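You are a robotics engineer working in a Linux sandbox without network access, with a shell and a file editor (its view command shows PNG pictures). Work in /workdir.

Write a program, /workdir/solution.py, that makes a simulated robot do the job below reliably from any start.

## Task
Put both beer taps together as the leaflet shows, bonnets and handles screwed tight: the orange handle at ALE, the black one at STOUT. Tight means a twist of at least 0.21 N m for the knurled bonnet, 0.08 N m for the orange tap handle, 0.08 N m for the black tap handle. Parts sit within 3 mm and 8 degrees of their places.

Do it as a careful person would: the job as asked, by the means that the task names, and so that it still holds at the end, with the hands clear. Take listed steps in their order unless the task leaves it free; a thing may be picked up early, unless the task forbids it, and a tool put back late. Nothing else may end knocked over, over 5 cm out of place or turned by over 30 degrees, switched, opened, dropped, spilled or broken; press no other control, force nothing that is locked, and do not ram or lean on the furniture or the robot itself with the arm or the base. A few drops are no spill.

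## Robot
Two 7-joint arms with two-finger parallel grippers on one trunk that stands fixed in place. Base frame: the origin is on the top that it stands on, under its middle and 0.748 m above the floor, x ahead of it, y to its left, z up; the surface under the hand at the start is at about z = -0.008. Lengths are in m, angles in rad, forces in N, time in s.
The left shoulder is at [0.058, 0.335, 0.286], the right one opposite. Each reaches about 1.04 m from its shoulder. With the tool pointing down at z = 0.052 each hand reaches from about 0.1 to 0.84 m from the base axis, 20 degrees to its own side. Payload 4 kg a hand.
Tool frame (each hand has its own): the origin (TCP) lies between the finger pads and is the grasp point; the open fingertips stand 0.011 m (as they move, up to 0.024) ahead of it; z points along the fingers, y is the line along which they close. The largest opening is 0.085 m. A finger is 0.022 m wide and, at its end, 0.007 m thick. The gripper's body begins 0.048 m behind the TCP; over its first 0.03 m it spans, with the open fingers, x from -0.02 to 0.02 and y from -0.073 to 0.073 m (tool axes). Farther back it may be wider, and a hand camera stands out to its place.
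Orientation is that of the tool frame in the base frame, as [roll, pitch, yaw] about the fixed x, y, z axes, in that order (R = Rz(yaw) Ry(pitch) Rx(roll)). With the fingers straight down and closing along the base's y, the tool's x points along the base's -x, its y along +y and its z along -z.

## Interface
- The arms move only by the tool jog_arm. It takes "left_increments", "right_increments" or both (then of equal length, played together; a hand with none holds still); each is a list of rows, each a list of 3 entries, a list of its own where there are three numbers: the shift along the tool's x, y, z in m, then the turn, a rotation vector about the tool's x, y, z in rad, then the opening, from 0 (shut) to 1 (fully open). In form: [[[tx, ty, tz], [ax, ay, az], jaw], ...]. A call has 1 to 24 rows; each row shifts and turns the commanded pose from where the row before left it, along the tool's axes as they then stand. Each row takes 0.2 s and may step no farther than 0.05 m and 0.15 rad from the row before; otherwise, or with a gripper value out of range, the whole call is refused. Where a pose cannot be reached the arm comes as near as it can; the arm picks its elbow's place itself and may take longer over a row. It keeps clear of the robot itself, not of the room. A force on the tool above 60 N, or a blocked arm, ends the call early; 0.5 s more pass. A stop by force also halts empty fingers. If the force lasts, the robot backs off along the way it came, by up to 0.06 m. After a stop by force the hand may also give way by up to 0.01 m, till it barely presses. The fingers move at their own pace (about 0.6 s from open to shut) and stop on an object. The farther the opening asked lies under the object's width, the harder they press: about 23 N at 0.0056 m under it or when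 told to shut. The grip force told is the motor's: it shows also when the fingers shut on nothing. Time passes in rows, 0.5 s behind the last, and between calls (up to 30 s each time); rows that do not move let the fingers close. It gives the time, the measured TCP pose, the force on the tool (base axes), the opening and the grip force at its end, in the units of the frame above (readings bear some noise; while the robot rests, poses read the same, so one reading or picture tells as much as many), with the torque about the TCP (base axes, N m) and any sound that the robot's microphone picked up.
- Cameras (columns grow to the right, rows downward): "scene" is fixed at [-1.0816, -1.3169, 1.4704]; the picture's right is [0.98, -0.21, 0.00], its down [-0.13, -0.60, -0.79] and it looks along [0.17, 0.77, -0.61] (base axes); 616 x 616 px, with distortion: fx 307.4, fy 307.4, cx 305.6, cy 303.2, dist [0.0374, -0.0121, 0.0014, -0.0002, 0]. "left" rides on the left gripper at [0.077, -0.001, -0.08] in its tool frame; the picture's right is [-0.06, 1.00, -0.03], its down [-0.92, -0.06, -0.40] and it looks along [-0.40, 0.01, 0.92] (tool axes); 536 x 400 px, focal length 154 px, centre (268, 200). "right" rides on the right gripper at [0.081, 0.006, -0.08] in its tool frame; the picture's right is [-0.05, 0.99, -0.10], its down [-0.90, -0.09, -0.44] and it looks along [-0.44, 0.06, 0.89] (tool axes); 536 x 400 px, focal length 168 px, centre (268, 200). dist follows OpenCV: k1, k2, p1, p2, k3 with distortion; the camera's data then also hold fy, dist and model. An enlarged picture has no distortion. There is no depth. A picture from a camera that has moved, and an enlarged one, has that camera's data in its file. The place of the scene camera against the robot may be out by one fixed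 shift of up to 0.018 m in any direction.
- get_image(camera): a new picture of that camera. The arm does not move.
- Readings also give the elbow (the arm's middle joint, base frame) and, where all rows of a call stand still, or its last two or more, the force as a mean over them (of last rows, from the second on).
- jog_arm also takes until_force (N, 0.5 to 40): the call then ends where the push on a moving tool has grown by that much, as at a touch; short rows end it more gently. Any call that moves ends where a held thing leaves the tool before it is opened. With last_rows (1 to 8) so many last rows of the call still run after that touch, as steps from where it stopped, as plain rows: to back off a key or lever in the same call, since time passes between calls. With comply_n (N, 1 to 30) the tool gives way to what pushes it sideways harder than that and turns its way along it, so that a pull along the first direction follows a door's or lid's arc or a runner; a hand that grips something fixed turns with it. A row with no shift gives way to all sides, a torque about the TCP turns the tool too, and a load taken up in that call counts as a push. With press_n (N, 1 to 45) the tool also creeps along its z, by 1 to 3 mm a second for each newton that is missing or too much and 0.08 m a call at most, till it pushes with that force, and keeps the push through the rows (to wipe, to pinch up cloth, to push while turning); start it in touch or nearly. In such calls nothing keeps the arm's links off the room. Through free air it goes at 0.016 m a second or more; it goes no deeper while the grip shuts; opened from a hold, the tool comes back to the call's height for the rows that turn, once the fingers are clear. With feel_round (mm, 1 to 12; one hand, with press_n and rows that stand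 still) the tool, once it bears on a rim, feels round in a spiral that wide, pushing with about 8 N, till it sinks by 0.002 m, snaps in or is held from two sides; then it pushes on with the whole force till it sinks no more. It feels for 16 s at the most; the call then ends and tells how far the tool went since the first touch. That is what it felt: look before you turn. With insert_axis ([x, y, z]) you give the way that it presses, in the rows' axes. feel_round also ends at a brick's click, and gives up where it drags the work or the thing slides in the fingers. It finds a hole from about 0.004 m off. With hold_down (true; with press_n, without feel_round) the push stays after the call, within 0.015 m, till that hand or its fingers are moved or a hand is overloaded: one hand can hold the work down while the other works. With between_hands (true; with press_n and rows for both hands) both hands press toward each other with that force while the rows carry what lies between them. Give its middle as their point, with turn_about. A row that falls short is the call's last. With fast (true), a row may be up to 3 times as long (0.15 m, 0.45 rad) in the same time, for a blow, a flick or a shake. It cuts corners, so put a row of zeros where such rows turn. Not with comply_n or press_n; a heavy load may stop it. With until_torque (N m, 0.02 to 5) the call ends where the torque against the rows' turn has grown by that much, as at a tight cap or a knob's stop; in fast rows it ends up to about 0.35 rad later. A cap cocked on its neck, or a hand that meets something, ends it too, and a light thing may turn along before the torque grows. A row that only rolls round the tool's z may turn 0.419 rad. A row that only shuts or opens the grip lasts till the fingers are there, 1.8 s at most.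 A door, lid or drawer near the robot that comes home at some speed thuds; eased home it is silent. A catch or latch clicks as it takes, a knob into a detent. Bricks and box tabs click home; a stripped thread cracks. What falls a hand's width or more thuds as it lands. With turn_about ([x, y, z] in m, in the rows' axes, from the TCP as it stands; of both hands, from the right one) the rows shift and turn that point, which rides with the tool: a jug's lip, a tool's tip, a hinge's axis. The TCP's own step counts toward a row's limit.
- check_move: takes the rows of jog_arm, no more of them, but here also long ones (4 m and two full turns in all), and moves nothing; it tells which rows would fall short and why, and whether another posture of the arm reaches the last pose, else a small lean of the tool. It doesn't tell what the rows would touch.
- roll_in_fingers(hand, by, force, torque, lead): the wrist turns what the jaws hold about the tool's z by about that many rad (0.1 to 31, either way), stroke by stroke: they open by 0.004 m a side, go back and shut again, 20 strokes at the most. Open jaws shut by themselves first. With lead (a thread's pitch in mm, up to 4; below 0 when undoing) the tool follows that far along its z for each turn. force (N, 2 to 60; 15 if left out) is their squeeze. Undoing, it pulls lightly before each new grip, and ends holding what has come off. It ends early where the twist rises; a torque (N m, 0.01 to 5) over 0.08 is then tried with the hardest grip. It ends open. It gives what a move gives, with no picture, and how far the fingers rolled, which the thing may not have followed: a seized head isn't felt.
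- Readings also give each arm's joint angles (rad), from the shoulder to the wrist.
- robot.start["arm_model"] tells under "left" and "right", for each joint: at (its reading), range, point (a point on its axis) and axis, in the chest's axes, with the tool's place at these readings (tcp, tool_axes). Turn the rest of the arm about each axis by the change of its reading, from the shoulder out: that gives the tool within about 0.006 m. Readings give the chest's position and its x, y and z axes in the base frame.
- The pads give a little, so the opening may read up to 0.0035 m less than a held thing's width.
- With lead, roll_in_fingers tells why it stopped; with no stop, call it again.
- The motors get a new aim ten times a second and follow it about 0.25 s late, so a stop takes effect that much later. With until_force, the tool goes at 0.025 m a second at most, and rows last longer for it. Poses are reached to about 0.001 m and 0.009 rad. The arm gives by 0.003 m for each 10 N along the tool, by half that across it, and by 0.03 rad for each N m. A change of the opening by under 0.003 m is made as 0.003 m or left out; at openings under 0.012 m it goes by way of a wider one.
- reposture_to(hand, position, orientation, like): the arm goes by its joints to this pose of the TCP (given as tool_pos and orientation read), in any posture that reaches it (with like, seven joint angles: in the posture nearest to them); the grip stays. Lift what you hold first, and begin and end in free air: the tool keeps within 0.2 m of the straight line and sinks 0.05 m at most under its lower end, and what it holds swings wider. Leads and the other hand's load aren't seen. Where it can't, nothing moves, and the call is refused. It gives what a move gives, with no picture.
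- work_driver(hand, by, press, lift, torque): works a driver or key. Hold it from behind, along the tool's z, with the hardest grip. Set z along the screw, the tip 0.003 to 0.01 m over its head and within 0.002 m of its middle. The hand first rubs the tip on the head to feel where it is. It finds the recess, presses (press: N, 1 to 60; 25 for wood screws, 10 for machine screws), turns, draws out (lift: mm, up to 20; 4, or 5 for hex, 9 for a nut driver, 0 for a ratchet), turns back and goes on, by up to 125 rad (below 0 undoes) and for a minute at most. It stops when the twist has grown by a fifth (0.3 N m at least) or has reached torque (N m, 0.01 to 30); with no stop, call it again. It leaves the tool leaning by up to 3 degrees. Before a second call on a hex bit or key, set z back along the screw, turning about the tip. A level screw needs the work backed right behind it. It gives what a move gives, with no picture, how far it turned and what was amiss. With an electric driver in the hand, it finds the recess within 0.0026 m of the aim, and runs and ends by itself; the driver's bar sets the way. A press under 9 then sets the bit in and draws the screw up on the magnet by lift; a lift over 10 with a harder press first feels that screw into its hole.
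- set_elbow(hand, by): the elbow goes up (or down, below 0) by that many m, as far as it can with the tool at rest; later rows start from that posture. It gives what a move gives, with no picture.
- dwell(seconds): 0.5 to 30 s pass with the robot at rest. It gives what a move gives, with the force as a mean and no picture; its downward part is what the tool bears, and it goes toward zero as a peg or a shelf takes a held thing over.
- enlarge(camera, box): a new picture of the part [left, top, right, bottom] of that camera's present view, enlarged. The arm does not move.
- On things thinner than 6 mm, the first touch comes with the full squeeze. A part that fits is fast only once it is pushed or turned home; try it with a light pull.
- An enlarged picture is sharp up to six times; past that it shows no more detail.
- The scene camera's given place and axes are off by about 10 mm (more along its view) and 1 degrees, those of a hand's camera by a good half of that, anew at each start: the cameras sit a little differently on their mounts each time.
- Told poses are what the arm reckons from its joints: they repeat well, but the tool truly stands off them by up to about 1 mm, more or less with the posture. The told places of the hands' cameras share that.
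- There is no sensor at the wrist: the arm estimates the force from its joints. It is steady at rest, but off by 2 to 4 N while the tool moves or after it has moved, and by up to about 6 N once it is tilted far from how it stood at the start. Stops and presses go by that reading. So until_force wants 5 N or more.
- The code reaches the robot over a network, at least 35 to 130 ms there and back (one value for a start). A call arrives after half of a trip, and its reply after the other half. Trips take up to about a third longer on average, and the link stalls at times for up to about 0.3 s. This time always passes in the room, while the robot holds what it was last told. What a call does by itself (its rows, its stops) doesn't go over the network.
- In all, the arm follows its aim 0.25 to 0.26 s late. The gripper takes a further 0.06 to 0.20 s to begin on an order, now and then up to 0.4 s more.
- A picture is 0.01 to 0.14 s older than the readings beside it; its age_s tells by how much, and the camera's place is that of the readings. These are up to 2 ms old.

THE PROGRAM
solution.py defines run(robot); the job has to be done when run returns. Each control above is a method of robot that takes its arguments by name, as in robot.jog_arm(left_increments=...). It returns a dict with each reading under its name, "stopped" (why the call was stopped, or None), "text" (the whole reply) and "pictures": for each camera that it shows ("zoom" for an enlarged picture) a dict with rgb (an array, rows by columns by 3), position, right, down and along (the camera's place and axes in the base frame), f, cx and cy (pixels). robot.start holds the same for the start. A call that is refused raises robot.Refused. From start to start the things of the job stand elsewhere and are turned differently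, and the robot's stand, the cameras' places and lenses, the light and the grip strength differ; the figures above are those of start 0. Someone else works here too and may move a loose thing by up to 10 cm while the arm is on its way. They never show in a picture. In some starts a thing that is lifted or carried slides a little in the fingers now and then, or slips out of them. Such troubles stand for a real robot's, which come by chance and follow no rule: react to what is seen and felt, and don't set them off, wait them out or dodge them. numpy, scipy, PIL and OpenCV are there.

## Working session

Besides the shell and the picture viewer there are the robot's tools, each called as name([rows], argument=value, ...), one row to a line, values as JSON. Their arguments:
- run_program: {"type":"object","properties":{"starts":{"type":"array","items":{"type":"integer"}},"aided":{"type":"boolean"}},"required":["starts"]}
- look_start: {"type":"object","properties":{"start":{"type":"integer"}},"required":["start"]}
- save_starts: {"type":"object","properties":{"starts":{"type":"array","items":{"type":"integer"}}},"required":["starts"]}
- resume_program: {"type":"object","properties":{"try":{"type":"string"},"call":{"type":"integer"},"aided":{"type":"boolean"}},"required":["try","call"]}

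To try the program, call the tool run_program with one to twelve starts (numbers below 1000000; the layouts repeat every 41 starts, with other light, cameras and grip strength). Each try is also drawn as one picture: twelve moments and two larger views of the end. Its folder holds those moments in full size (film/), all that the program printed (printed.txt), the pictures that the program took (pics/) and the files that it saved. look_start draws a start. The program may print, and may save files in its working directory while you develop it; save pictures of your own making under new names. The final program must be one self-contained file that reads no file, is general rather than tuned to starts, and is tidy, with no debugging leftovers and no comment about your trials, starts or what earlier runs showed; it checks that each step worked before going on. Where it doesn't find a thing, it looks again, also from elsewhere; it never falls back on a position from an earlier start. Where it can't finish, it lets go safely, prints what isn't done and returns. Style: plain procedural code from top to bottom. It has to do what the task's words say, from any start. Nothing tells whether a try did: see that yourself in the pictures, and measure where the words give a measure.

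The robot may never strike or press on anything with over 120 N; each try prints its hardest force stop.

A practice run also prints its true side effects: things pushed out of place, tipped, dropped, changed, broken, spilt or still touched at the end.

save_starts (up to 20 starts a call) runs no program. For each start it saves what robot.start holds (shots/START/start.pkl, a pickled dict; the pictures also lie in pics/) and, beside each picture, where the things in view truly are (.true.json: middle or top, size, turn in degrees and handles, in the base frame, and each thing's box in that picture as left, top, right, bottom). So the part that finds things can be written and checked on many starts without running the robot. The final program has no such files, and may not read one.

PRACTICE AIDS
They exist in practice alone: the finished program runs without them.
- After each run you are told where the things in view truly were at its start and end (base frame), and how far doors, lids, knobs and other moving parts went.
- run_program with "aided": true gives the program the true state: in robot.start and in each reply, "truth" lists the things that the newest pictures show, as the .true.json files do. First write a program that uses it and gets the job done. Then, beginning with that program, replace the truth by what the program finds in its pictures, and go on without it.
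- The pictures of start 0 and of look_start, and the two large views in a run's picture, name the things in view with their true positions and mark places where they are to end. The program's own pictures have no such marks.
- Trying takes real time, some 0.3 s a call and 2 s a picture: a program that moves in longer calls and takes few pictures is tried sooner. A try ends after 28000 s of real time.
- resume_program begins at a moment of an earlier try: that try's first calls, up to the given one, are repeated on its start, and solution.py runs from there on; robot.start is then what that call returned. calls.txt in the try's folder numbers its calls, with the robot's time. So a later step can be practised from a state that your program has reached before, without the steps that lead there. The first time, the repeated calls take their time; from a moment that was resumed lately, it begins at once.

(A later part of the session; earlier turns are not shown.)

```bash
cd /workdir && wc -l src/* && cat dev/build.sh && cat src/a_head.py src/b_shapes.py src/c_arms.py
```

```text
  131 src/a_head.py
  181 src/b_shapes.py
  256 src/c_arms.py
  163 src/d_vision.py
   85 src/e_look.py
  210 src/f_find.py
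  150 src/g_scene.py
  309 src/h_grip.py
  192 src/i_fit.py
   51 src/y_job.py
 1728 total
#!/bin/sh
# sh dev/build.sh [dev files...] -> solution.py
cd /workdir
cat src/*.py "$@" > solution.py
python3 -c "import ast;ast.parse(open('/workdir/solution.py').read())" && wc -l solution.py
"""Puts two beer taps together: levers, washers, bonnets, collars, then handles.

Things are found by fitting their outlines to the edges in the hand cameras'
pictures. Lengths are in m unless a table says mm; a pose is (position, axes).
"""
from functools import lru_cache
from itertools import chain, product
from types import SimpleNamespace as Record

import cv2
import numpy as np
from scipy.fft import fft2, ifft2
from scipy.optimize import least_squares
from scipy.spatial.transform import Rotation

MM = 0.001
X, Y, Z = np.eye(3)
HANDS = ("left", "right")
SIDE = {"left": 1, "right": -1}
OTHER = {"left": "right", "right": "left"}
DOWN = np.diag([-1.0, 1.0, -1.0])
WIDEST = 0.085


# ---------------------------------------------------------------- geometry

def unit(v):
    return v / np.maximum(np.linalg.norm(v, axis=-1, keepdims=True), 1e-12)


def length(v):
    return np.linalg.norm(v, axis=-1)


def turn(vector):
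    return Rotation.from_rotvec(vector).as_matrix()


def turn_between(axes, other):
    """The rotation vector, in the first axes, that leads to the other axes."""
    return Rotation.from_matrix(axes.T @ other).as_rotvec()


def angle(a, b):
    return np.arctan2(length(np.cross(a, b)), np.sum(a * b, axis=-1))


def angle_about(axis, a, b):
    return np.arctan2(np.sum(np.cross(a, b) * axis, axis=-1), np.sum(a * b, axis=-1))


def swing(a, b):
    """The shortest rotation from one direction to another."""
    axis = np.cross(a, b)
    if length(axis) < 1e-9:
        axis = np.cross(a, X if abs(a[0]) < 0.9 else Y)
    return turn(unit(axis) * angle(a, b))


def compose(a, b):
    return a[0] + a[1] @ b[0], a[1] @ b[1]


def invert(a):
    return -a[1].T @ a[0], a[1].T


def shifted(pose, by):
    return pose[0] + by, pose[1]


def placed(thing, pose):
    return Record(**{**vars(thing), "pose": pose})


def among(thing, things):
    return any(thing is other for other in things)


def box(pose, low, high, size=MM):
    """A solid is (middle, axes, half sizes, whether it is a cylinder)."""
    low, high = np.array(low) * size, np.array(high) * size
    return pose[0] + pose[1] @ (low + high) / 2, pose[1], np.abs(high - low) / 2, False


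def rod(pose, start, end, radius, size=MM):
    a, b = (pose[0] + pose[1] @ np.array(p) * size for p in (start, end))
    half = np.array([radius * size, radius * size, length(b - a) / 2])
    return (a + b) / 2, swing(Z, unit(b - a)), half, True


def distance(solids, points, limit=0.03):
    """Signed distance from each point to the nearest solid, up to a limit."""
    flat = points.reshape(-1, 3)
    best = np.full(len(flat), limit)
    low, high = flat.min(axis=0, initial=9), flat.max(axis=0, initial=-9)
    for middle, axes, half, is_round in solids:
        extent = np.abs(axes) @ half + limit
        if np.any(middle + extent < low) or np.any(middle - extent > high):
            continue
        near = np.flatnonzero(np.abs(flat[:, 2] - middle[2]) < extent[2])
        for k in (0, 1):
            near = near[np.abs(flat[near, k] - middle[k]) < extent[k]]
        local = np.abs((flat[near] - middle) @ axes)
        out = local - half
        if is_round:
            out[:, 0] = np.hypot(local[:, 0], local[:, 1]) - half[0]
            out[:, 1] = -1
        found = length(np.maximum(out, 0)) + np.minimum(out.max(axis=1), 0)
        best[near] = np.minimum(best[near], found)
    return best.reshape(points.shape[:-1])


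def hidden(solids, eye, points):
    """For each point, whether a solid lies between it and the eye."""
    if not solids:
        return np.zeros(len(points), bool)
    middle, axes, half, is_round = (np.array(column) for column in zip(*solids))
    start = np.einsum("si,sij->sj", eye - middle, axes)[:, None]
    ray = (points - eye) @ axes + 1e-12
    a, b = (-half[:, None] - start) / ray, (half[:, None] - start) / ray
    enter, leave = np.minimum(a, b).max(axis=2), np.maximum(a, b).min(axis=2)
    square = np.sum(ray[..., :2] ** 2, axis=2)
    nearest = -np.sum(ray[..., :2] * start[..., :2], axis=2) / square
    chord = nearest ** 2 - (np.sum(start[..., :2] ** 2, axis=2) - half[:, :1] ** 2) / square
    chord = np.where(is_round[:, None], np.sqrt(np.maximum(chord, 0)), np.inf)
    enter, leave = np.maximum(enter, nearest - chord), np.minimum(leave, nearest + chord)
    short_of = 1 - 3 * MM / length(points - eye)
    return np.any((enter > 0) & (enter < np.minimum(leave, short_of)), axis=0)


# ---------------------------------------------------------------- shapes, in mm

# Cross sections (radius, height) of the turned parts, about their middles, as fitted.
HANDLE = [(0.1, 52.5), (6.2, 52.5), (12.9, 43.2), (13.3, 41.5), (13.1, 30.0), (8.6, -24.0),
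          (9.5, -35.2), (9.4, -35.22), (9.4, -52.5), (4.1, -52.5)]
SECTION = {
    "lever": [(0.1, 30.0), (3.9, 30.0), (3.9, -6.0), (6.8, -11.5), (0.1, -18.3)],
    "washer": [(4.45, -2.5), (4.45, 2.5), (9.87, 2.5), (9.87, -2.5)],
    "bonnet": [(4.85, 5.0), (4.85, 8.5), (14.2, 8.5), (14.75, 6.2), (14.75, -8.5),
               (10.2, -8.5), (10.2, 5.0)],
    "collar": [(4.45, -5.0), (4.45, 5.0), (9.07, 5.0), (9.07, -5.0)],
    "orange handle": HANDLE,
    "black handle": HANDLE,
}
HALF_HEIGHT = {kind: max(z for _, z in section) for kind, section in SECTION.items()}
HANDLES = ("orange handle", "black handle")

# The stand's axes: origin in the middle of its label, x toward the back plate.
PLATE = 5.0
NECKS = np.array([(67.3, 58.0, 84.7), (67.3, -58.0, 84.7)])

# A drying board's axes: origin in the middle of its top, x along its length.
BOARD = 18.0
BOARD_SEAT = {"lever": np.array([-45.0, 30.0, 18.6]), "washer": np.array([-55.0, -30.0, 10.0])}

BASE = np.zeros(3), np.eye(3)
LEVER_CORE = [rod(BASE, (0, 0, -8), (0, 0, 28.8), 3.7, 1), box(BASE, (-5.6, -1.8, -29.8), (5.6, 1.8, -12), 1)]
ROBOT_BODY = [rod(BASE, (0, 0, -20), (0, 0, 55), 55), box(BASE, (-120, -35, 40), (72, 35, 80)),
              rod(BASE, (0, 0, 60), (-150, 0, 720), 32), box(BASE, (-180, -70, 720), (-30, 70, 880)),
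              *(rod(BASE, (60, y, 0), (60, y, 345), 56) for y in (330, -330)),
              *(box(BASE, (8, y - 52, -20), (112, y + 52, 5)) for y in (330, -330))]


def rectangle(x0, x1, y0, y1, z, step=3.0):
    """Points and tangents along a level rectangle's sides, short of the corners."""
    corners = np.array([(x0, y0, z), (x1, y0, z), (x1, y1, z), (x0, y1, z)], float)
    return joined([line(a, b, step, 4.0) for a, b in zip(corners, np.roll(corners, -1, axis=0))])


def line(a, b, step, inset=0.0):
    a, b = np.array(a, float), np.array(b, float)
    along = np.linspace(inset, length(b - a) - inset, max(int(length(b - a) / step), 2))
    return a + along[:, None] * unit(b - a), np.tile(unit(b - a), (len(along), 1))


def circle(radius, height, count=48):
    around = np.arange(count) * 2 * np.pi / count
    cos, sin = np.cos(around)[:, None], np.sin(around)[:, None]
    return radius * (cos * X + sin * Y) + height * Z, cos * Y - sin * X


def joined(curves):
    return tuple(np.vstack(column) for column in zip(*curves))


def turned_outline(section, eye):
    """The rims and flanks of a turned part that show from the eye."""
    corners = np.array(section)
    sides = np.roll(corners, -1, axis=0) - corners
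    normals = unit(sides[:, ::-1] * [-1, 1])
    step = max(1.0, np.ptp(corners[:, 1]) / 55)
    away, bearing = np.hypot(eye[0], eye[1]) + 1e-6, np.arctan2(eye[1], eye[0])
    curves = []
    for k, (radius, height) in enumerate(corners):
        faces = [n for n in (normals[k - 1], normals[k]) if n[0] > -0.5]
        if normals[k - 1] @ normals[k] < 0.85 and radius > 1:
            points, tangents = circle(radius, height, max(int(5 * radius / step), 28))
            outward = (points[:, :2] @ eye[:2]) / radius - radius
            shows = np.any([n[0] * outward + n[1] * (eye[2] - height) > 0 for n in faces], axis=0)
            curves.append((points[shows], tangents[shows]))
        if normals[k, 0] > 0.3:
            cos = (radius - normals[k, 1] / normals[k, 0] * (eye[2] - height)) / away
            count = round(length(sides[k]) / step * away / length(eye))
            if abs(cos) < 0.97 and count:
                flank = corners[k] + (np.arange(count)[:, None] + 0.5) / count * sides[k]
                for around in (bearing - np.arccos(cos), bearing + np.arccos(cos)):
                    plane = np.array([(np.cos(around), np.sin(around), 0), Z])
                    curves.append((flank @ plane, np.tile(unit(sides[k]) @ plane, (count, 1))))
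    return joined(curves)


def lever_outline(eye):
    """What shows of a lever's top face, stem, ball and flat tang."""
    middle, side = -11.5 * Z, 3.9 * unit(np.cross(Z, eye))
    rim, tangents = (part @ swing(Z, unit(eye - middle)).T for part in circle(6.8, 0, 32))
    tang = np.array([(5.8, 2, -30), (-5.8, 2, -30), (-5.8, -2, -30), (5.8, -2, -30)])
    points, tangents = joined([
        circle(3, 30, 28), (middle + rim, tangents),
        *(line(way * side - 5 * Z, way * side + 28 * Z, 1.6 / max(np.sin(angle(eye, Z)), 0.1)) for way in (1, -1)),
        *(line(a, b, 1.1, 0.7) for a, b in zip(tang, np.roll(tang, 1, axis=0))),
        *(line(a, a + 9 * Z, 1.6, 0.7) for a in tang)])
    sight = unit(points - eye)
    behind_ball = (length(np.cross(sight, middle - eye)) < 6.6) & (length(points - eye) > length(middle - eye))
    shows = ~behind_ball & ~hidden(LEVER_CORE, eye, points)
    return points[shows], tangents[shows]


def outline(kind, eye):
    """Points and tangents of the edges that a thing shows to an eye, in its own axes."""
    if kind == "label":
        return joined([rectangle(-12.5, 12.5, y, y + 75.8, 0, 2) for y in (-96, 20.2)])
    if kind == "stand":
        return joined([rectangle(-17, 137, -108.5, 108.5, 0), rectangle(118.5, 127.5, -100, 100, 88)])
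    if kind == "board":
        return rectangle(-85, 85, -60, 60, 0)
    if kind == "leaflet":
        corners = [(-98, -213, 0), (-98, 213, 0), (57, 213, 268), (57, -213, 268)]
        return joined([line(a, b, 10, 8) for a, b in zip(corners, np.roll(corners, -1, axis=0))])
    if kind == "neck":
        return joined([circle(9.75, 0), circle(7.12, 0)])
    return lever_outline(eye) if kind == "lever" else turned_outline(SECTION[kind], eye)


def solids_of(thing):
    """The room that a thing takes up."""
    boxes, rods = [], []
    if thing.kind == "leaflet":
        sheet = compose(thing.pose, (-98 * thing.size * X, turn(0.524 * Y)))
        return [box(sheet, (-1, -215, 0), (50, 215, 311), thing.size),
                box(thing.pose, (-30, -215, 0), (98, 215, 115), thing.size)]
    if thing.kind == "stand":
        boxes = [((-17, -108.5, -PLATE), (137, 108.5, 0)), ((118.5, -100, 0), (127.5, 100, 88))]
        for x, y, z in NECKS:
            rods += [((44, y, 62), (118, y, 62), 13), ((97, y, 62), (118, y, 62), 18),
                     ((110, y, 62), (118, y, 62), 22), ((x, y, 62), (x, y, z), 10),
                     ((54, y, 52), (35, y, 35), 6), ((35, y, 38), (34, y, 12), 6)]
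    elif thing.kind == "board":
        boxes = [((-85, -60, -BOARD), (85, 60, 0))]
        rods = [((40, 30, 0), (40, 30, 12), 3.6), ((-55, -30, 0), (-55, -30, 7.4), 7)]
    elif thing.kind == "lever":
        boxes = [((-6, -2, -30), (6, 2, -15))]
        rods = [((0, 0, -6), (0, 0, 30), 4), ((0, 0, -15), (0, 0, -7), 6.6)]
    elif thing.kind in HANDLES:
        rods = [((0, 0, -52.5), (0, 0, -12), 9.3), ((0, 0, -12), (0, 0, 15), 11.2),
                ((0, 0, 15), (0, 0, 51), 13.3)]
    else:
        half = HALF_HEIGHT[thing.kind]
        rods = [((0, 0, -half), (0, 0, half), max(r for r, _ in SECTION[thing.kind]))]
    return ([box(thing.pose, *corners, thing.size) for corners in boxes]
            + [rod(thing.pose, *ends, thing.size) for ends in rods])


def fingertip(gap):
    """How far the fingertips stand ahead of the TCP."""
    return np.interp(gap, [0, 0.017, 0.034, 0.043, 0.06, 0.085],
                     [0.024, 0.0242, 0.0231, 0.0221, 0.0191, 0.0112])


def finger_boxes(gap):
    face, tip = gap / 2 / MM, fingertip(gap) / MM
    one = [((-11, face, tip - 38), (11, face + 7, tip)),
           ((-9, face + 7, tip - 38), (9, face + 14, tip - 7)),
           ((-16, face, tip - 55), (16, face + 20, tip - 38)),
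           ((-12, face + 20, tip - 55), (12, face + 35, tip - 44)),
           ((-20, face, -48), (20, face / 2 + 55, tip - 55))]
    return [np.array(corners) * [1, side, 1] for corners in one for side in (1, -1)]


HAND_BOXES = [((-20, -70, -92), (20, 70, -48)), ((37, -22, -122), (108, 22, -68)),
              ((-56, -20, -116), (-30, 20, -74)), ((35, -48, -162), (78, 48, -132))]


def hand_solids(pose, gap):
    return ([box(pose, *corners) for corners in finger_boxes(gap) + HAND_BOXES]
            + [rod(pose, (0, 0, -92), (0, 0, -350), 45)])


@lru_cache(64)
def hand_balls(gap):
    """Balls (x, y, z, radius), in m and tool axes, along the hand's edges."""
    balls = []
    for k, corners in enumerate(finger_boxes(gap) + HAND_BOXES):
        step, radius = (5.6, 0) if k < 4 else (12, 1) if k < 8 else (20, 4)
        ticks = [np.linspace(a, b, int(abs(b - a) / step) + 2) for a, b in zip(*corners)]
        grid = np.stack(np.meshgrid(*ticks), axis=-1).reshape(-1, 3)
        on_face = np.isclose(grid, corners[0]) | np.isclose(grid, corners[1])
        grid = grid[(on_face.sum(axis=1) > 1) | np.isclose(grid[:, 2], corners[1][2])]
        balls.append(np.column_stack([grid, np.full(len(grid), radius)]))
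    return np.vstack(balls) * MM


# ---------------------------------------------------------------- the arms

UPPER_ARM, FOREARM, WRIST_TO_TCP = 0.4208, 0.3143, 0.3095


def shoulder(hand):
    return np.array([0.06, 0.33 * SIDE[hand], 0.2858])


def posture(hand, place, axes):
    """Joint angles and elbow with which an arm reaches tool poses, elbow up.

    The angles are those of the left arm; the right one's rolling joints read negated.
    """
    pointing = axes[..., 2]
    span = place - WRIST_TO_TCP * pointing - shoulder(hand)
    far = np.clip(length(span), 0.12, UPPER_ARM + FOREARM - 1e-6)
    out = unit(span * [1, 1, 0])
    lean = angle(span, Z) - np.arccos((UPPER_ARM ** 2 + far ** 2 - FOREARM ** 2) / (2 * UPPER_ARM * far))
    upper = np.sin(lean)[..., None] * out + np.cos(lean)[..., None] * Z
    fore = unit(span - UPPER_ARM * upper)
    hinge = unit(np.cross(fore, pointing))
    joints = [-np.arctan2(out[..., 1], out[..., 0]), lean, 0 * lean, angle(upper, fore),
              angle_about(fore, np.cross(Z, out), hinge), angle(fore, pointing),
              angle_about(pointing, hinge, -axes[..., 1])]
    return np.stack(joints, axis=-1), shoulder(hand) + UPPER_ARM * upper


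def slack(hand, place, axes):
    """How far, in rad, the arm stays from its nearest joint stop at tool poses."""
    joints = posture(hand, place, axes)[0]
    low = np.array([-2.4, -1.5, -1.0, 0.25, -2.6, 0.12, -3.1])
    high = np.array([2.4, 2.1, 1.0, 2.53, 2.6, 2.02, 3.1])
    return np.minimum(joints - low, high - joints).min(axis=-1)


def rolled(hand, place, pointing, roll):
    """Tool axes that point as asked, with the last joint at this roll."""
    sideways = unit(np.cross(pointing, [0.6, 0.0, 0.8]))
    axes = np.stack([np.cross(sideways, pointing), sideways, pointing], axis=-1)
    missing = roll - posture(hand, place, axes)[0][..., 6]
    return axes @ turn(missing[..., None] * Z)


def tool_pose(job, arm):
    return (np.array(job.reading[arm.hand + "_tool_pos"]),
            Rotation.from_euler("xyz", job.reading[arm.hand + "_orientation"]).as_matrix())


def finger_gap(job, arm):
    return job.reading[arm.hand + "_finger_gap"]


def wrist_roll(job, arm):
    return SIDE[arm.hand] * job.reading[arm.hand + "_joint angles"][6]


def carried(job, arm):
    """The part in a hand, with its pose in the base frame."""
    return placed(arm.load, compose(tool_pose(job, arm), arm.load.pose))


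def arm_solids(job, arm):
    pose = tool_pose(job, arm)
    elbow = np.array(job.reading[arm.hand + "_elbow"])
    wrist = pose[0] - WRIST_TO_TCP * pose[1][:, 2]
    links = [rod(BASE, a, b + 0.05 * unit(b - a), 0.055, 1)
             for a, b in ((shoulder(arm.hand), elbow), (elbow, wrist))]
    return links + hand_solids(pose, finger_gap(job, arm))


def scenery(job, but=None):
    things = [thing for thing in job.things if thing is not but]
    return job.fixed + [solid for thing in things for solid in solids_of(thing)]


def obstacles(job, arm, but=None):
    return scenery(job, but) + job.keep_out + arm_solids(job, job.arms[OTHER[arm.hand]])


def clearance(hand, solids, places, axes, gap, load=None):
    """Least distance from the hand, its load and the forearm to the solids, for each pose."""
    balls = hand_balls(gap)
    if load:
        radius = max(r for r, _ in SECTION[load.kind]) * load.size
        reach = max(HALF_HEIGHT[load.kind] * load.size - radius, 0)
        along = np.linspace(-reach, reach, 7)[:, None] * load.pose[1][:, 2]
        radius = min(radius, HALF_HEIGHT[load.kind] * load.size)
        balls = np.vstack([balls, np.column_stack([load.pose[0] + along, np.full(7, radius)])])
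    points = places[:, None] + balls[:, :3] @ axes.transpose(0, 2, 1)
    wrist = places[:, None] - np.linspace(0.125, WRIST_TO_TCP, 7)[:, None] * axes[:, None, :, 2]
    elbow = posture(hand, places, axes)[1][:, None]
    forearm = wrist[:, -1:] + np.linspace(0, 1, 8)[:, None] * (elbow - wrist[:, -1:])
    return np.hstack([distance(solids, points, 0.04) - balls[:, 3], distance(solids, wrist, 0.07) - 0.044,
                      distance(solids, forearm, 0.085) - 0.058]).min(axis=1)


def stacked(poses):
    return np.array([pose[0] for pose in poses]), np.array([pose[1] for pose in poses])


def straight(start, goal, step=0.045):
    """Poses, a row apart, on the straight way from one pose to another."""
    twist = turn_between(start[1], goal[1])
    count = int(max(length(goal[0] - start[0]) / step, length(twist) / 0.14)) + 1
    return [(start[0] + t * (goal[0] - start[0]), start[1] @ turn(t * twist))
            for t in np.arange(1, count + 1) / count]


def rows_for(arm, poses):
    opening = float(np.clip(arm.gap / WIDEST, 0, 1))
    return [[(a[1].T @ (b[0] - a[0])).tolist(), turn_between(a[1], b[1]).tolist(), opening]
            for a, b in zip([arm.aim] + poses, poses)]


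def catch_up(job, arm):
    """Takes the hand's measured pose as its aim, after the robot has steered by itself."""
    place, axes = tool_pose(job, arm)
    arm.aim = place, axes if length(turn_between(axes, arm.aim[1])) > 0.007 else arm.aim[1]


def jog(job, arm, poses, **options):
    """Takes a hand through poses that lie a row apart. Tells why it stopped early, if it did."""
    for first in range(0, len(poses), 24):
        some = poses[first:first + 24]
        job.reading = job.robot.jog_arm(**{arm.hand + "_increments": rows_for(arm, some)}, **options)
        arm.aim, reached = some[-1], tool_pose(job, arm)
        short = (length(reached[0] - arm.aim[0]) > 8 * MM
                 or length(turn_between(reached[1], arm.aim[1])) > 0.05)
        if short or job.reading["stopped"] or "press_n" in options:
            catch_up(job, arm)
        if job.reading["stopped"] or (short and "press_n" not in options):
            return job.reading["stopped"] or "fell short"
    return None


def move(job, arm, goal, step=0.045, **options):
    return jog(job, arm, straight(arm.aim, goal, step) + [goal], **options)


def settle(job, arm, goal, tip=BASE[0], **options):
    """Eases a hand to a pose and takes out what a tip on it misses its place by."""
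    catch_up(job, arm)
    stop = move(job, arm, goal, 0.008, **options)
    for _ in range(3):
        place, axes = tool_pose(job, arm)
        miss = place + axes @ tip - goal[0] - goal[1] @ tip
        if stop or length(miss) < 0.45 * MM:
            break
        arm.aim = shifted(goal, miss)
        stop = move(job, arm, goal)
    return stop


def set_gap(job, arm, gap):
    arm.gap = gap
    jog(job, arm, [arm.aim] * 2)


def crossing(job, arm, start, goal, curved):
    """Poses from one pose to another on which the wrist never rolls through its stop."""
    t = np.linspace(0, 1, 400)[:, None]
    places = start[0] + t * (goal[0] - start[0])
    if curved:
        out = (places - shoulder(arm.hand)) * [1, 1, 0]
        radius = length(out[0]) + t * (length(out[-1]) - length(out[0]))
        places += unit(out) * (radius + curved * np.sin(np.pi * t)) - out
    first, last = (posture(arm.hand, *pose)[0][6] for pose in (start, goal))
    first += 2 * np.pi * round((wrist_roll(job, arm) - first) / (2 * np.pi))
    pointing = unit(start[1][:, 2] + t * (goal[1][:, 2] - start[1][:, 2]))
    axes = rolled(arm.hand, places, pointing, first + t[:, 0] * (last - first))
    twists = Rotation.from_matrix(axes[:-1].transpose(0, 2, 1) @ axes[1:]).magnitude()
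    rows = np.maximum(length(np.diff(places, axis=0)) / 0.04, twists / 0.12)
    if rows.max() > 0.24:
        return None
    total = np.cumsum(rows)
    marks = np.linspace(0, total[-1], int(total[-1]) + 2)[1:-1]
    return [(places[k], axes[k]) for k in np.searchsorted(total, marks)] + [goal]


def routes(job, arm, goal):
    """Ways to a pose, up, across and down, that clear everything; the lowest first."""
    solids = obstacles(job, arm)
    gap = max(arm.gap, finger_gap(job, arm))

    def room(poses):
        return clearance(arm.hand, solids, *stacked(poses), gap, arm.load).min()

    tight = min(room([arm.aim, goal]) - 1.5 * MM, 5 * MM)
    for height in np.arange(np.clip(min(arm.aim[0][2], goal[0][2]), 0.1, 0.5), 0.56, 0.045):
        up, over = (shifted(pose, max(height - pose[0][2], 0) * Z) for pose in (arm.aim, goal))
        rise, fall = straight(arm.aim, up, 0.01), straight(over, goal, 0.01)
        if room(rise + fall) < tight:
            continue
        for curved in (0, 0.001, 0.08):
            across = crossing(job, arm, up, over, curved)
            if not across or posture(arm.hand, *stacked(across))[0][:, 3].max() > 2.52:
                continue
            between = [pose for a, b in zip([up] + across, across) for pose in straight(a, b, 0.012)]
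            if room(between) > 12 * MM:
                yield straight(arm.aim, up) + across + straight(over, goal)


def can_follow(job, arm, poses):
    every = -(-len(poses) // 22)
    rows = rows_for(arm, poses[:-2][::every] + poses[-2:])
    try:
        return "fall short" not in job.robot.check_move(**{arm.hand + "_increments": rows})["text"]
    except job.robot.Refused:
        return False


def travel(job, arm, goal, onward=()):
    """Takes a hand to a pose by a clear way, if the poses onward are in reach too."""
    for _, poses in zip(range(3), routes(job, arm, goal)):
        if can_follow(job, arm, poses + list(onward)):
            return not jog(job, arm, poses + [goal] * 2)
    return False


def reposture(job, arm, pose):
    """Goes to a pose by the joints, into the posture with the elbow up."""
    like = posture(arm.hand, *pose)[0] * np.resize([SIDE[arm.hand], 1], 7)
    try:
        job.reading = job.robot.reposture_to(
            hand=arm.hand, position=pose[0].tolist(), like=like.tolist(),
            orientation=Rotation.from_matrix(pose[1]).as_euler("xyz").tolist())
    except job.robot.Refused:
        return travel(job, arm, pose)
    arm.aim = tool_pose(job, arm)
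    return not job.reading["stopped"]


def ready_pose(arm):
    place = np.array([0.33, 0.22 * SIDE[arm.hand], 0.39])
    return place, rolled(arm.hand, place, -Z, 0.0)


def park(job, arm):
    """Lifts an arm high over its own column, out of the other's way."""
    if not arm.parked:
        travel(job, arm, ready_pose(arm))
        place = np.array([0.31, 0.33 * SIDE[arm.hand], 0.7])
        arm.parked = reposture(job, arm, (place, rolled(arm.hand, place, unit(X - Z), 0.0)))


def wake(job, arm):
    if arm.parked:
        arm.parked = not reposture(job, arm, ready_pose(arm))


def use(job, arm):
    park(job, job.arms[OTHER[arm.hand]])
    wake(job, arm)
```

```bash
cd /workdir && cat src/d_vision.py src/e_look.py
```

```text
# ---------------------------------------------------------------- fitting outlines

def camera_pose(picture):
    return picture["position"], np.column_stack([picture[k] for k in ("right", "down", "along")])


def make_view(picture, lens, blockers):
    """A picture, the tool pose it was taken from, and the solids in its way."""
    image = cv2.GaussianBlur(np.sqrt(picture["rgb"].astype(np.float32) + 8), (0, 0), 0.7)
    view = Record(rgb=picture["rgb"], f=picture["f"], lens=lens, blockers=blockers,
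                  centre=np.array([picture["cx"], picture["cy"]]) - 0.5,
                  tool=compose(camera_pose(picture), invert(lens.told)), image=image)
    view.grain = float(np.median(length(cv2.Sobel(image, -1, 1, 0, scale=0.125)))) + 0.01
    return view


def eye_of(view):
    return compose(view.tool, view.lens.pose)


def project(view, points):
    eye, axes = eye_of(view)
    local = (points - eye) @ axes
    return local[..., :2] / np.maximum(local[..., 2:], MM) * view.f + view.centre


def in_picture(view, pixels, border=2):
    height, width = view.image.shape[:2]
    u, v = pixels[..., 0], pixels[..., 1]
    return (u > border) & (v > border) & (u < width - 1 - border) & (v < height - 1 - border)


def sample(image, pixels):
    pixels = np.clip(pixels, -1, 9999).astype(np.float32)
    return cv2.remap(image, pixels, None, cv2.INTER_LINEAR, borderMode=cv2.BORDER_REPLICATE)


def edges_near(view, thing, reach, solids):
    """Looks for edges across a thing's outline, up to reach m to each side of it."""
    eye = eye_of(view)[0]
    place, axes = thing.pose
    points, tangents = outline(thing.kind, axes.T @ (eye - place) / thing.size)
    points, tangents = place + points @ axes.T * thing.size, tangents @ axes.T
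    pixels = project(view, points)
    seen = in_picture(view, pixels)
    if seen.sum() >= 8:
        seen[seen] = ~hidden(solids + view.blockers, eye, points[seen])
    if seen.sum() < 8:
        return None
    points, pixels = points[seen], pixels[seen]
    along = unit(project(view, points + 1e-5 * tangents[seen]) - pixels)
    across = along[:, ::-1] * [1, -1]
    span = int(np.clip(reach * view.f / length(place - eye), 2, 60)) + 2
    steps = np.arange(-span, span + 0.25, 0.5)
    line = pixels[:, None] + steps[:, None] * across[:, None]
    before, on, after = (sample(view.image, line + k * along[:, None]) for k in (-1.5, 0, 1.5))
    profile = (before + on + after) / 3
    rise = length(profile[:, 2:] - profile[:, :-2])
    slant = length(after - before)[:, 2:-2] / 3
    left, peak, right = rise[:, :-2], rise[:, 1:-1], rise[:, 2:]
    strength = peak ** 2 / (peak ** 2 + 8 * slant ** 2 + (2 * view.grain) ** 2)
    strength *= (peak > left) & (peak >= right) & (peak > 0.35 * cv2.dilate(peak, np.ones((1, 13))))
    if thing.kind == "label":
        strength *= np.sum(profile[:, 3:-1] - profile[:, 1:-3], axis=2) < 0
    offset = steps[2:-2] + 0.25 * (right - left) / np.maximum(2 * peak - left - right, 1e-6)
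    best = np.argsort(-strength, axis=1)[:, :5]
    return Record(view=view, points=points, pixels=pixels, across=across, share=seen.mean(),
                  offset=np.take_along_axis(offset, best, 1), seen=seen,
                  strength=np.take_along_axis(strength, best, 1),
                  zoom=view.f / length(place - eye))


def pull(edges, spread):
    """How far, in pixels, and how firmly the edges draw each outline point."""
    spread = max(spread * edges.zoom, 0.7)
    weight = edges.strength ** 2 * np.exp(-0.5 * np.minimum(edges.offset / spread, 30) ** 2)
    offset = np.sum(weight * edges.offset, axis=1) / (weight.sum(axis=1) + 1e-9)
    return offset, weight.max(axis=1)


def pixel_slope(edges):
    """Pixels across the outline for each m that its points move."""
    eye, axes = eye_of(edges.view)
    local = (edges.points - eye) @ axes
    depth = local[:, 2:]
    lean = np.sum(edges.across * local[:, :2], axis=1, keepdims=True) / depth
    return np.hstack([edges.across, -lean]) * (edges.view.f / depth) @ axes.T


def fit(thing, views, reach, freedom, solids=(), axes=BASE[1]):
    """Moves a thing's outline onto the edges in the views and gives the fitted copy.

    freedom tells how far its place (3), turn (3) and size (1) may be out, in these axes;
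    each picture may shift a little too. The copy's score tells what share of its outline
    lies on an edge, and seen in how many views.
    """
    thing = Record(**vars(thing))
    views = [Record(**vars(view)) for view in views if edges_near(view, thing, 0, list(solids))]
    freedom = np.concatenate([freedom, np.repeat([0.0015 * view.f for view in views], 2)]) + 1e-9
    total = np.zeros(len(freedom))
    spreads = [reach * 0.6 ** k for k in range(1, 12) if reach * 0.6 ** k > 0.15 * MM]
    for spread in spreads[:1] + spreads + [0.15 * MM] * 2:
        found = {k: edges_near(view, thing, 2.5 * spread, list(solids)) for k, view in enumerate(views)}
        found = {k: edges for k, edges in found.items() if edges}
        normal, drive = np.diag(freedom ** -2), -total / freedom ** 2
        for k, edges in found.items():
            offset, weight = pull(edges, spread)
            slope, arm = pixel_slope(edges) @ axes, (edges.points - thing.pose[0]) @ axes
            rows = np.column_stack([slope, np.cross(arm, slope), np.sum(arm * slope, axis=1),
                                    np.kron(np.arange(len(views)) == k, edges.across)])
            weight = weight / max(spread * edges.zoom, 0.7) ** 2
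            normal += rows.T @ (rows * weight[:, None])
            drive += rows.T @ (weight * offset)
        step = np.linalg.solve(normal, drive)
        total += step
        thing.pose = thing.pose[0] + axes @ step[:3], turn(axes @ step[3:6]) @ thing.pose[1]
        thing.size *= 1 + step[6]
        for view, shift in zip(views, step[7:].reshape(-1, 2)):
            view.centre = view.centre + shift
    strain = length((total / freedom)[7:].reshape(-1, 2))
    thing.seen = sum(edges.share for edges in found.values())
    thing.score = sum(np.sqrt(pull(edges, 0.25 * MM)[1]).mean() * edges.share / (1 + (strain[k] / 9) ** 2)
                      for k, edges in found.items()) / (thing.seen + 0.1)
    return thing


def best_of(things):
    return max(things, key=lambda thing: thing.score)


def calibrate(lens, sightings):
    """Corrects a camera's place on its hand from (view, label fitted in it) pairs.

    Gives the label as that hand sees it.
    """
    first = sightings[0][1]
    marks = np.array([(0, 58, 0), (0, -58, 0)])
    seen = [project(view, label.pose[0] + marks @ label.pose[1].T * label.size)
            for view, label in sightings]
    doubt = np.array([5 * MM] * 3 + [0.01] * 3 + [0.02] * 3 + [0.1, 0.05])

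    def apply(unknown):
        change = unknown * doubt
        lens.pose = compose(lens.told, (change[:3], turn(change[3:6])))
        heading = np.arctan2(first.pose[1][1, 0], first.pose[1][0, 0]) + change[9]
        return Record(kind="label", pose=(first.pose[0] + change[6:9], turn(heading * Z)),
                      size=first.size * (1 + change[10]))

    def misfit(unknown):
        label = apply(unknown)
        points = label.pose[0] + marks @ label.pose[1].T * label.size
        gaps = [(project(view, points) - pixels).ravel() / view.f / 0.002
                for (view, _), pixels in zip(sightings, seen)]
        return np.concatenate(gaps + [0.5 * unknown])

    best = least_squares(misfit, np.zeros(11), method="lm")
    label, misfits = apply(best.x), np.abs(best.fun[:-11]).reshape(len(sightings), -1).mean(axis=1)
    label.misfit = misfits.max()
    if label.misfit > 1 and len(sightings) > 5:
        return calibrate(lens, [pair for k, pair in enumerate(sightings) if k != misfits.argmax()])
    return label


# ---------------------------------------------------------------- taking pictures

def view_of(job, arm, picture):
    fingers = finger_boxes(finger_gap(job, arm)) + HAND_BOXES[:1]
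    blockers = [box(tool_pose(job, arm), *corners) for corners in fingers]
    return make_view(picture, arm.lens, blockers + arm_solids(job, job.arms[OTHER[arm.hand]]))


def snap(job, arm):
    return view_of(job, arm, job.robot.get_image(camera=arm.hand)["pictures"][arm.hand])


def snap_window(job, arm, middle, share):
    """An enlarged view of this share of the picture's width, about a pixel."""
    half = arm.lens.frame * share / 2
    middle = np.clip(middle, half, arm.lens.frame - half)
    window = [int(round(edge)) for edge in (*(middle - half), *(middle + half))]
    return view_of(job, arm, job.robot.enlarge(camera=arm.hand, box=window)["pictures"]["zoom"])


def whole_view(arm, pose):
    return Record(tool=pose, lens=arm.lens, f=arm.lens.f, centre=arm.lens.frame / 2)


def snap_at(job, arm, thing, margin=0.01):
    """An enlarged view of where a thing is thought to be."""
    view = whole_view(arm, tool_pose(job, arm))
    place, axes = thing.pose
    points = outline(thing.kind, axes.T @ (eye_of(view)[0] - place) / thing.size)[0]
    points = place + points @ axes.T * thing.size
    pixels = project(view, (points[:, None] + margin * np.array([X, -X, Y, -Y])).reshape(-1, 3))
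    share = np.clip((np.ptp(pixels, axis=0) / arm.lens.frame).max(), 1 / 6, 0.9)
    return snap_window(job, arm, (pixels.min(axis=0) + pixels.max(axis=0)) / 2, share)


def snap_around(job, arm, place):
    """Four enlarged views that meet at a place."""
    middle = project(whole_view(arm, tool_pose(job, arm)), place)
    return [snap_window(job, arm, middle + 0.155 * arm.lens.frame * (u, v), 1 / 3)
            for u in (-1, 1) for v in (-1, 1)]


def go_look(job, arm, target, far, steep, roll=None, lean=0.0, after=(), thing=None):
    """Takes a camera to about this far from a target, with a free line of sight.

    It looks about steep rad off the vertical, and from another side than the views after
    which it comes.
    """
    across = unit(np.cross(Z, target - shoulder(arm.hand)))
    sights = np.array([Z] + [turn(bearing * Z) @ turn(slope * Y) @ Z for slope in (0.2, 0.4, 0.6, 0.8)
                             for bearing in np.arange(12) * np.pi / 6])
    turns = np.array([turn(tilt * across) @ turn(yaw * Z) @ DOWN
                      for tilt in (0, -0.4, 0.4, 0.75) for yaw in np.arange(18) * np.pi / 9])
    sight, axes = np.tile(sights, (len(turns), 1)), np.repeat(turns, len(sights), axis=0)
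    ray = np.einsum("ni,nij->nj", -sight, axes)
    usable = (ray[:, 0] > -0.4) & (ray[:, 0] < 0.15) & (np.abs(ray[:, 1]) < 0.45)
    rim, others = target + circle(0.012, 0, 6)[0], scenery(job, thing)
    blocked = np.tile([hidden(others, target + far * s, rim).mean() for s in sights], len(turns))
    solids = obstacles(job, arm)
    for extra in (0, 0.07, 0.16):
        places = target + (far + extra) * sight - axes @ arm.lens.pose[0]
        rolls = posture(arm.hand, places, axes)[0][:, 6]
        cost = 4 * np.abs(angle(sight, Z) - steep) + 12 * blocked
        cost += (12 if lean else 3) * angle(axes[..., 2], -turn(lean * across) @ Z)
        cost += length(places - arm.aim[0])
        cost += 0.3 * np.abs(rolls - wrist_roll(job, arm)) if roll is None else 3 * np.abs(rolls - roll)
        for view in after:
            cost += 8 * np.maximum(0.7 - angle(sight, eye_of(view)[0] - target), 0)
        order = np.flatnonzero(usable & (slack(arm.hand, places, axes) > 0.1))
        order = order[np.argsort(cost[order])][:200]
        order = order[clearance(arm.hand, solids, places[order], axes[order], arm.gap, arm.load) > 0.018]
        if any(travel(job, arm, (places[k], axes[k])) for k in order[:30:6]):
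            return True
    return False


def close_views(job, arm, thing, steep, margin=0.012):
    """Enlarged views of a thing from two sides."""
    views = []
    for _ in range(2):
        if go_look(job, arm, thing.pose[0], 0.21, steep, after=views, thing=thing):
            views.append(snap_at(job, arm, thing, margin))
    return views
```

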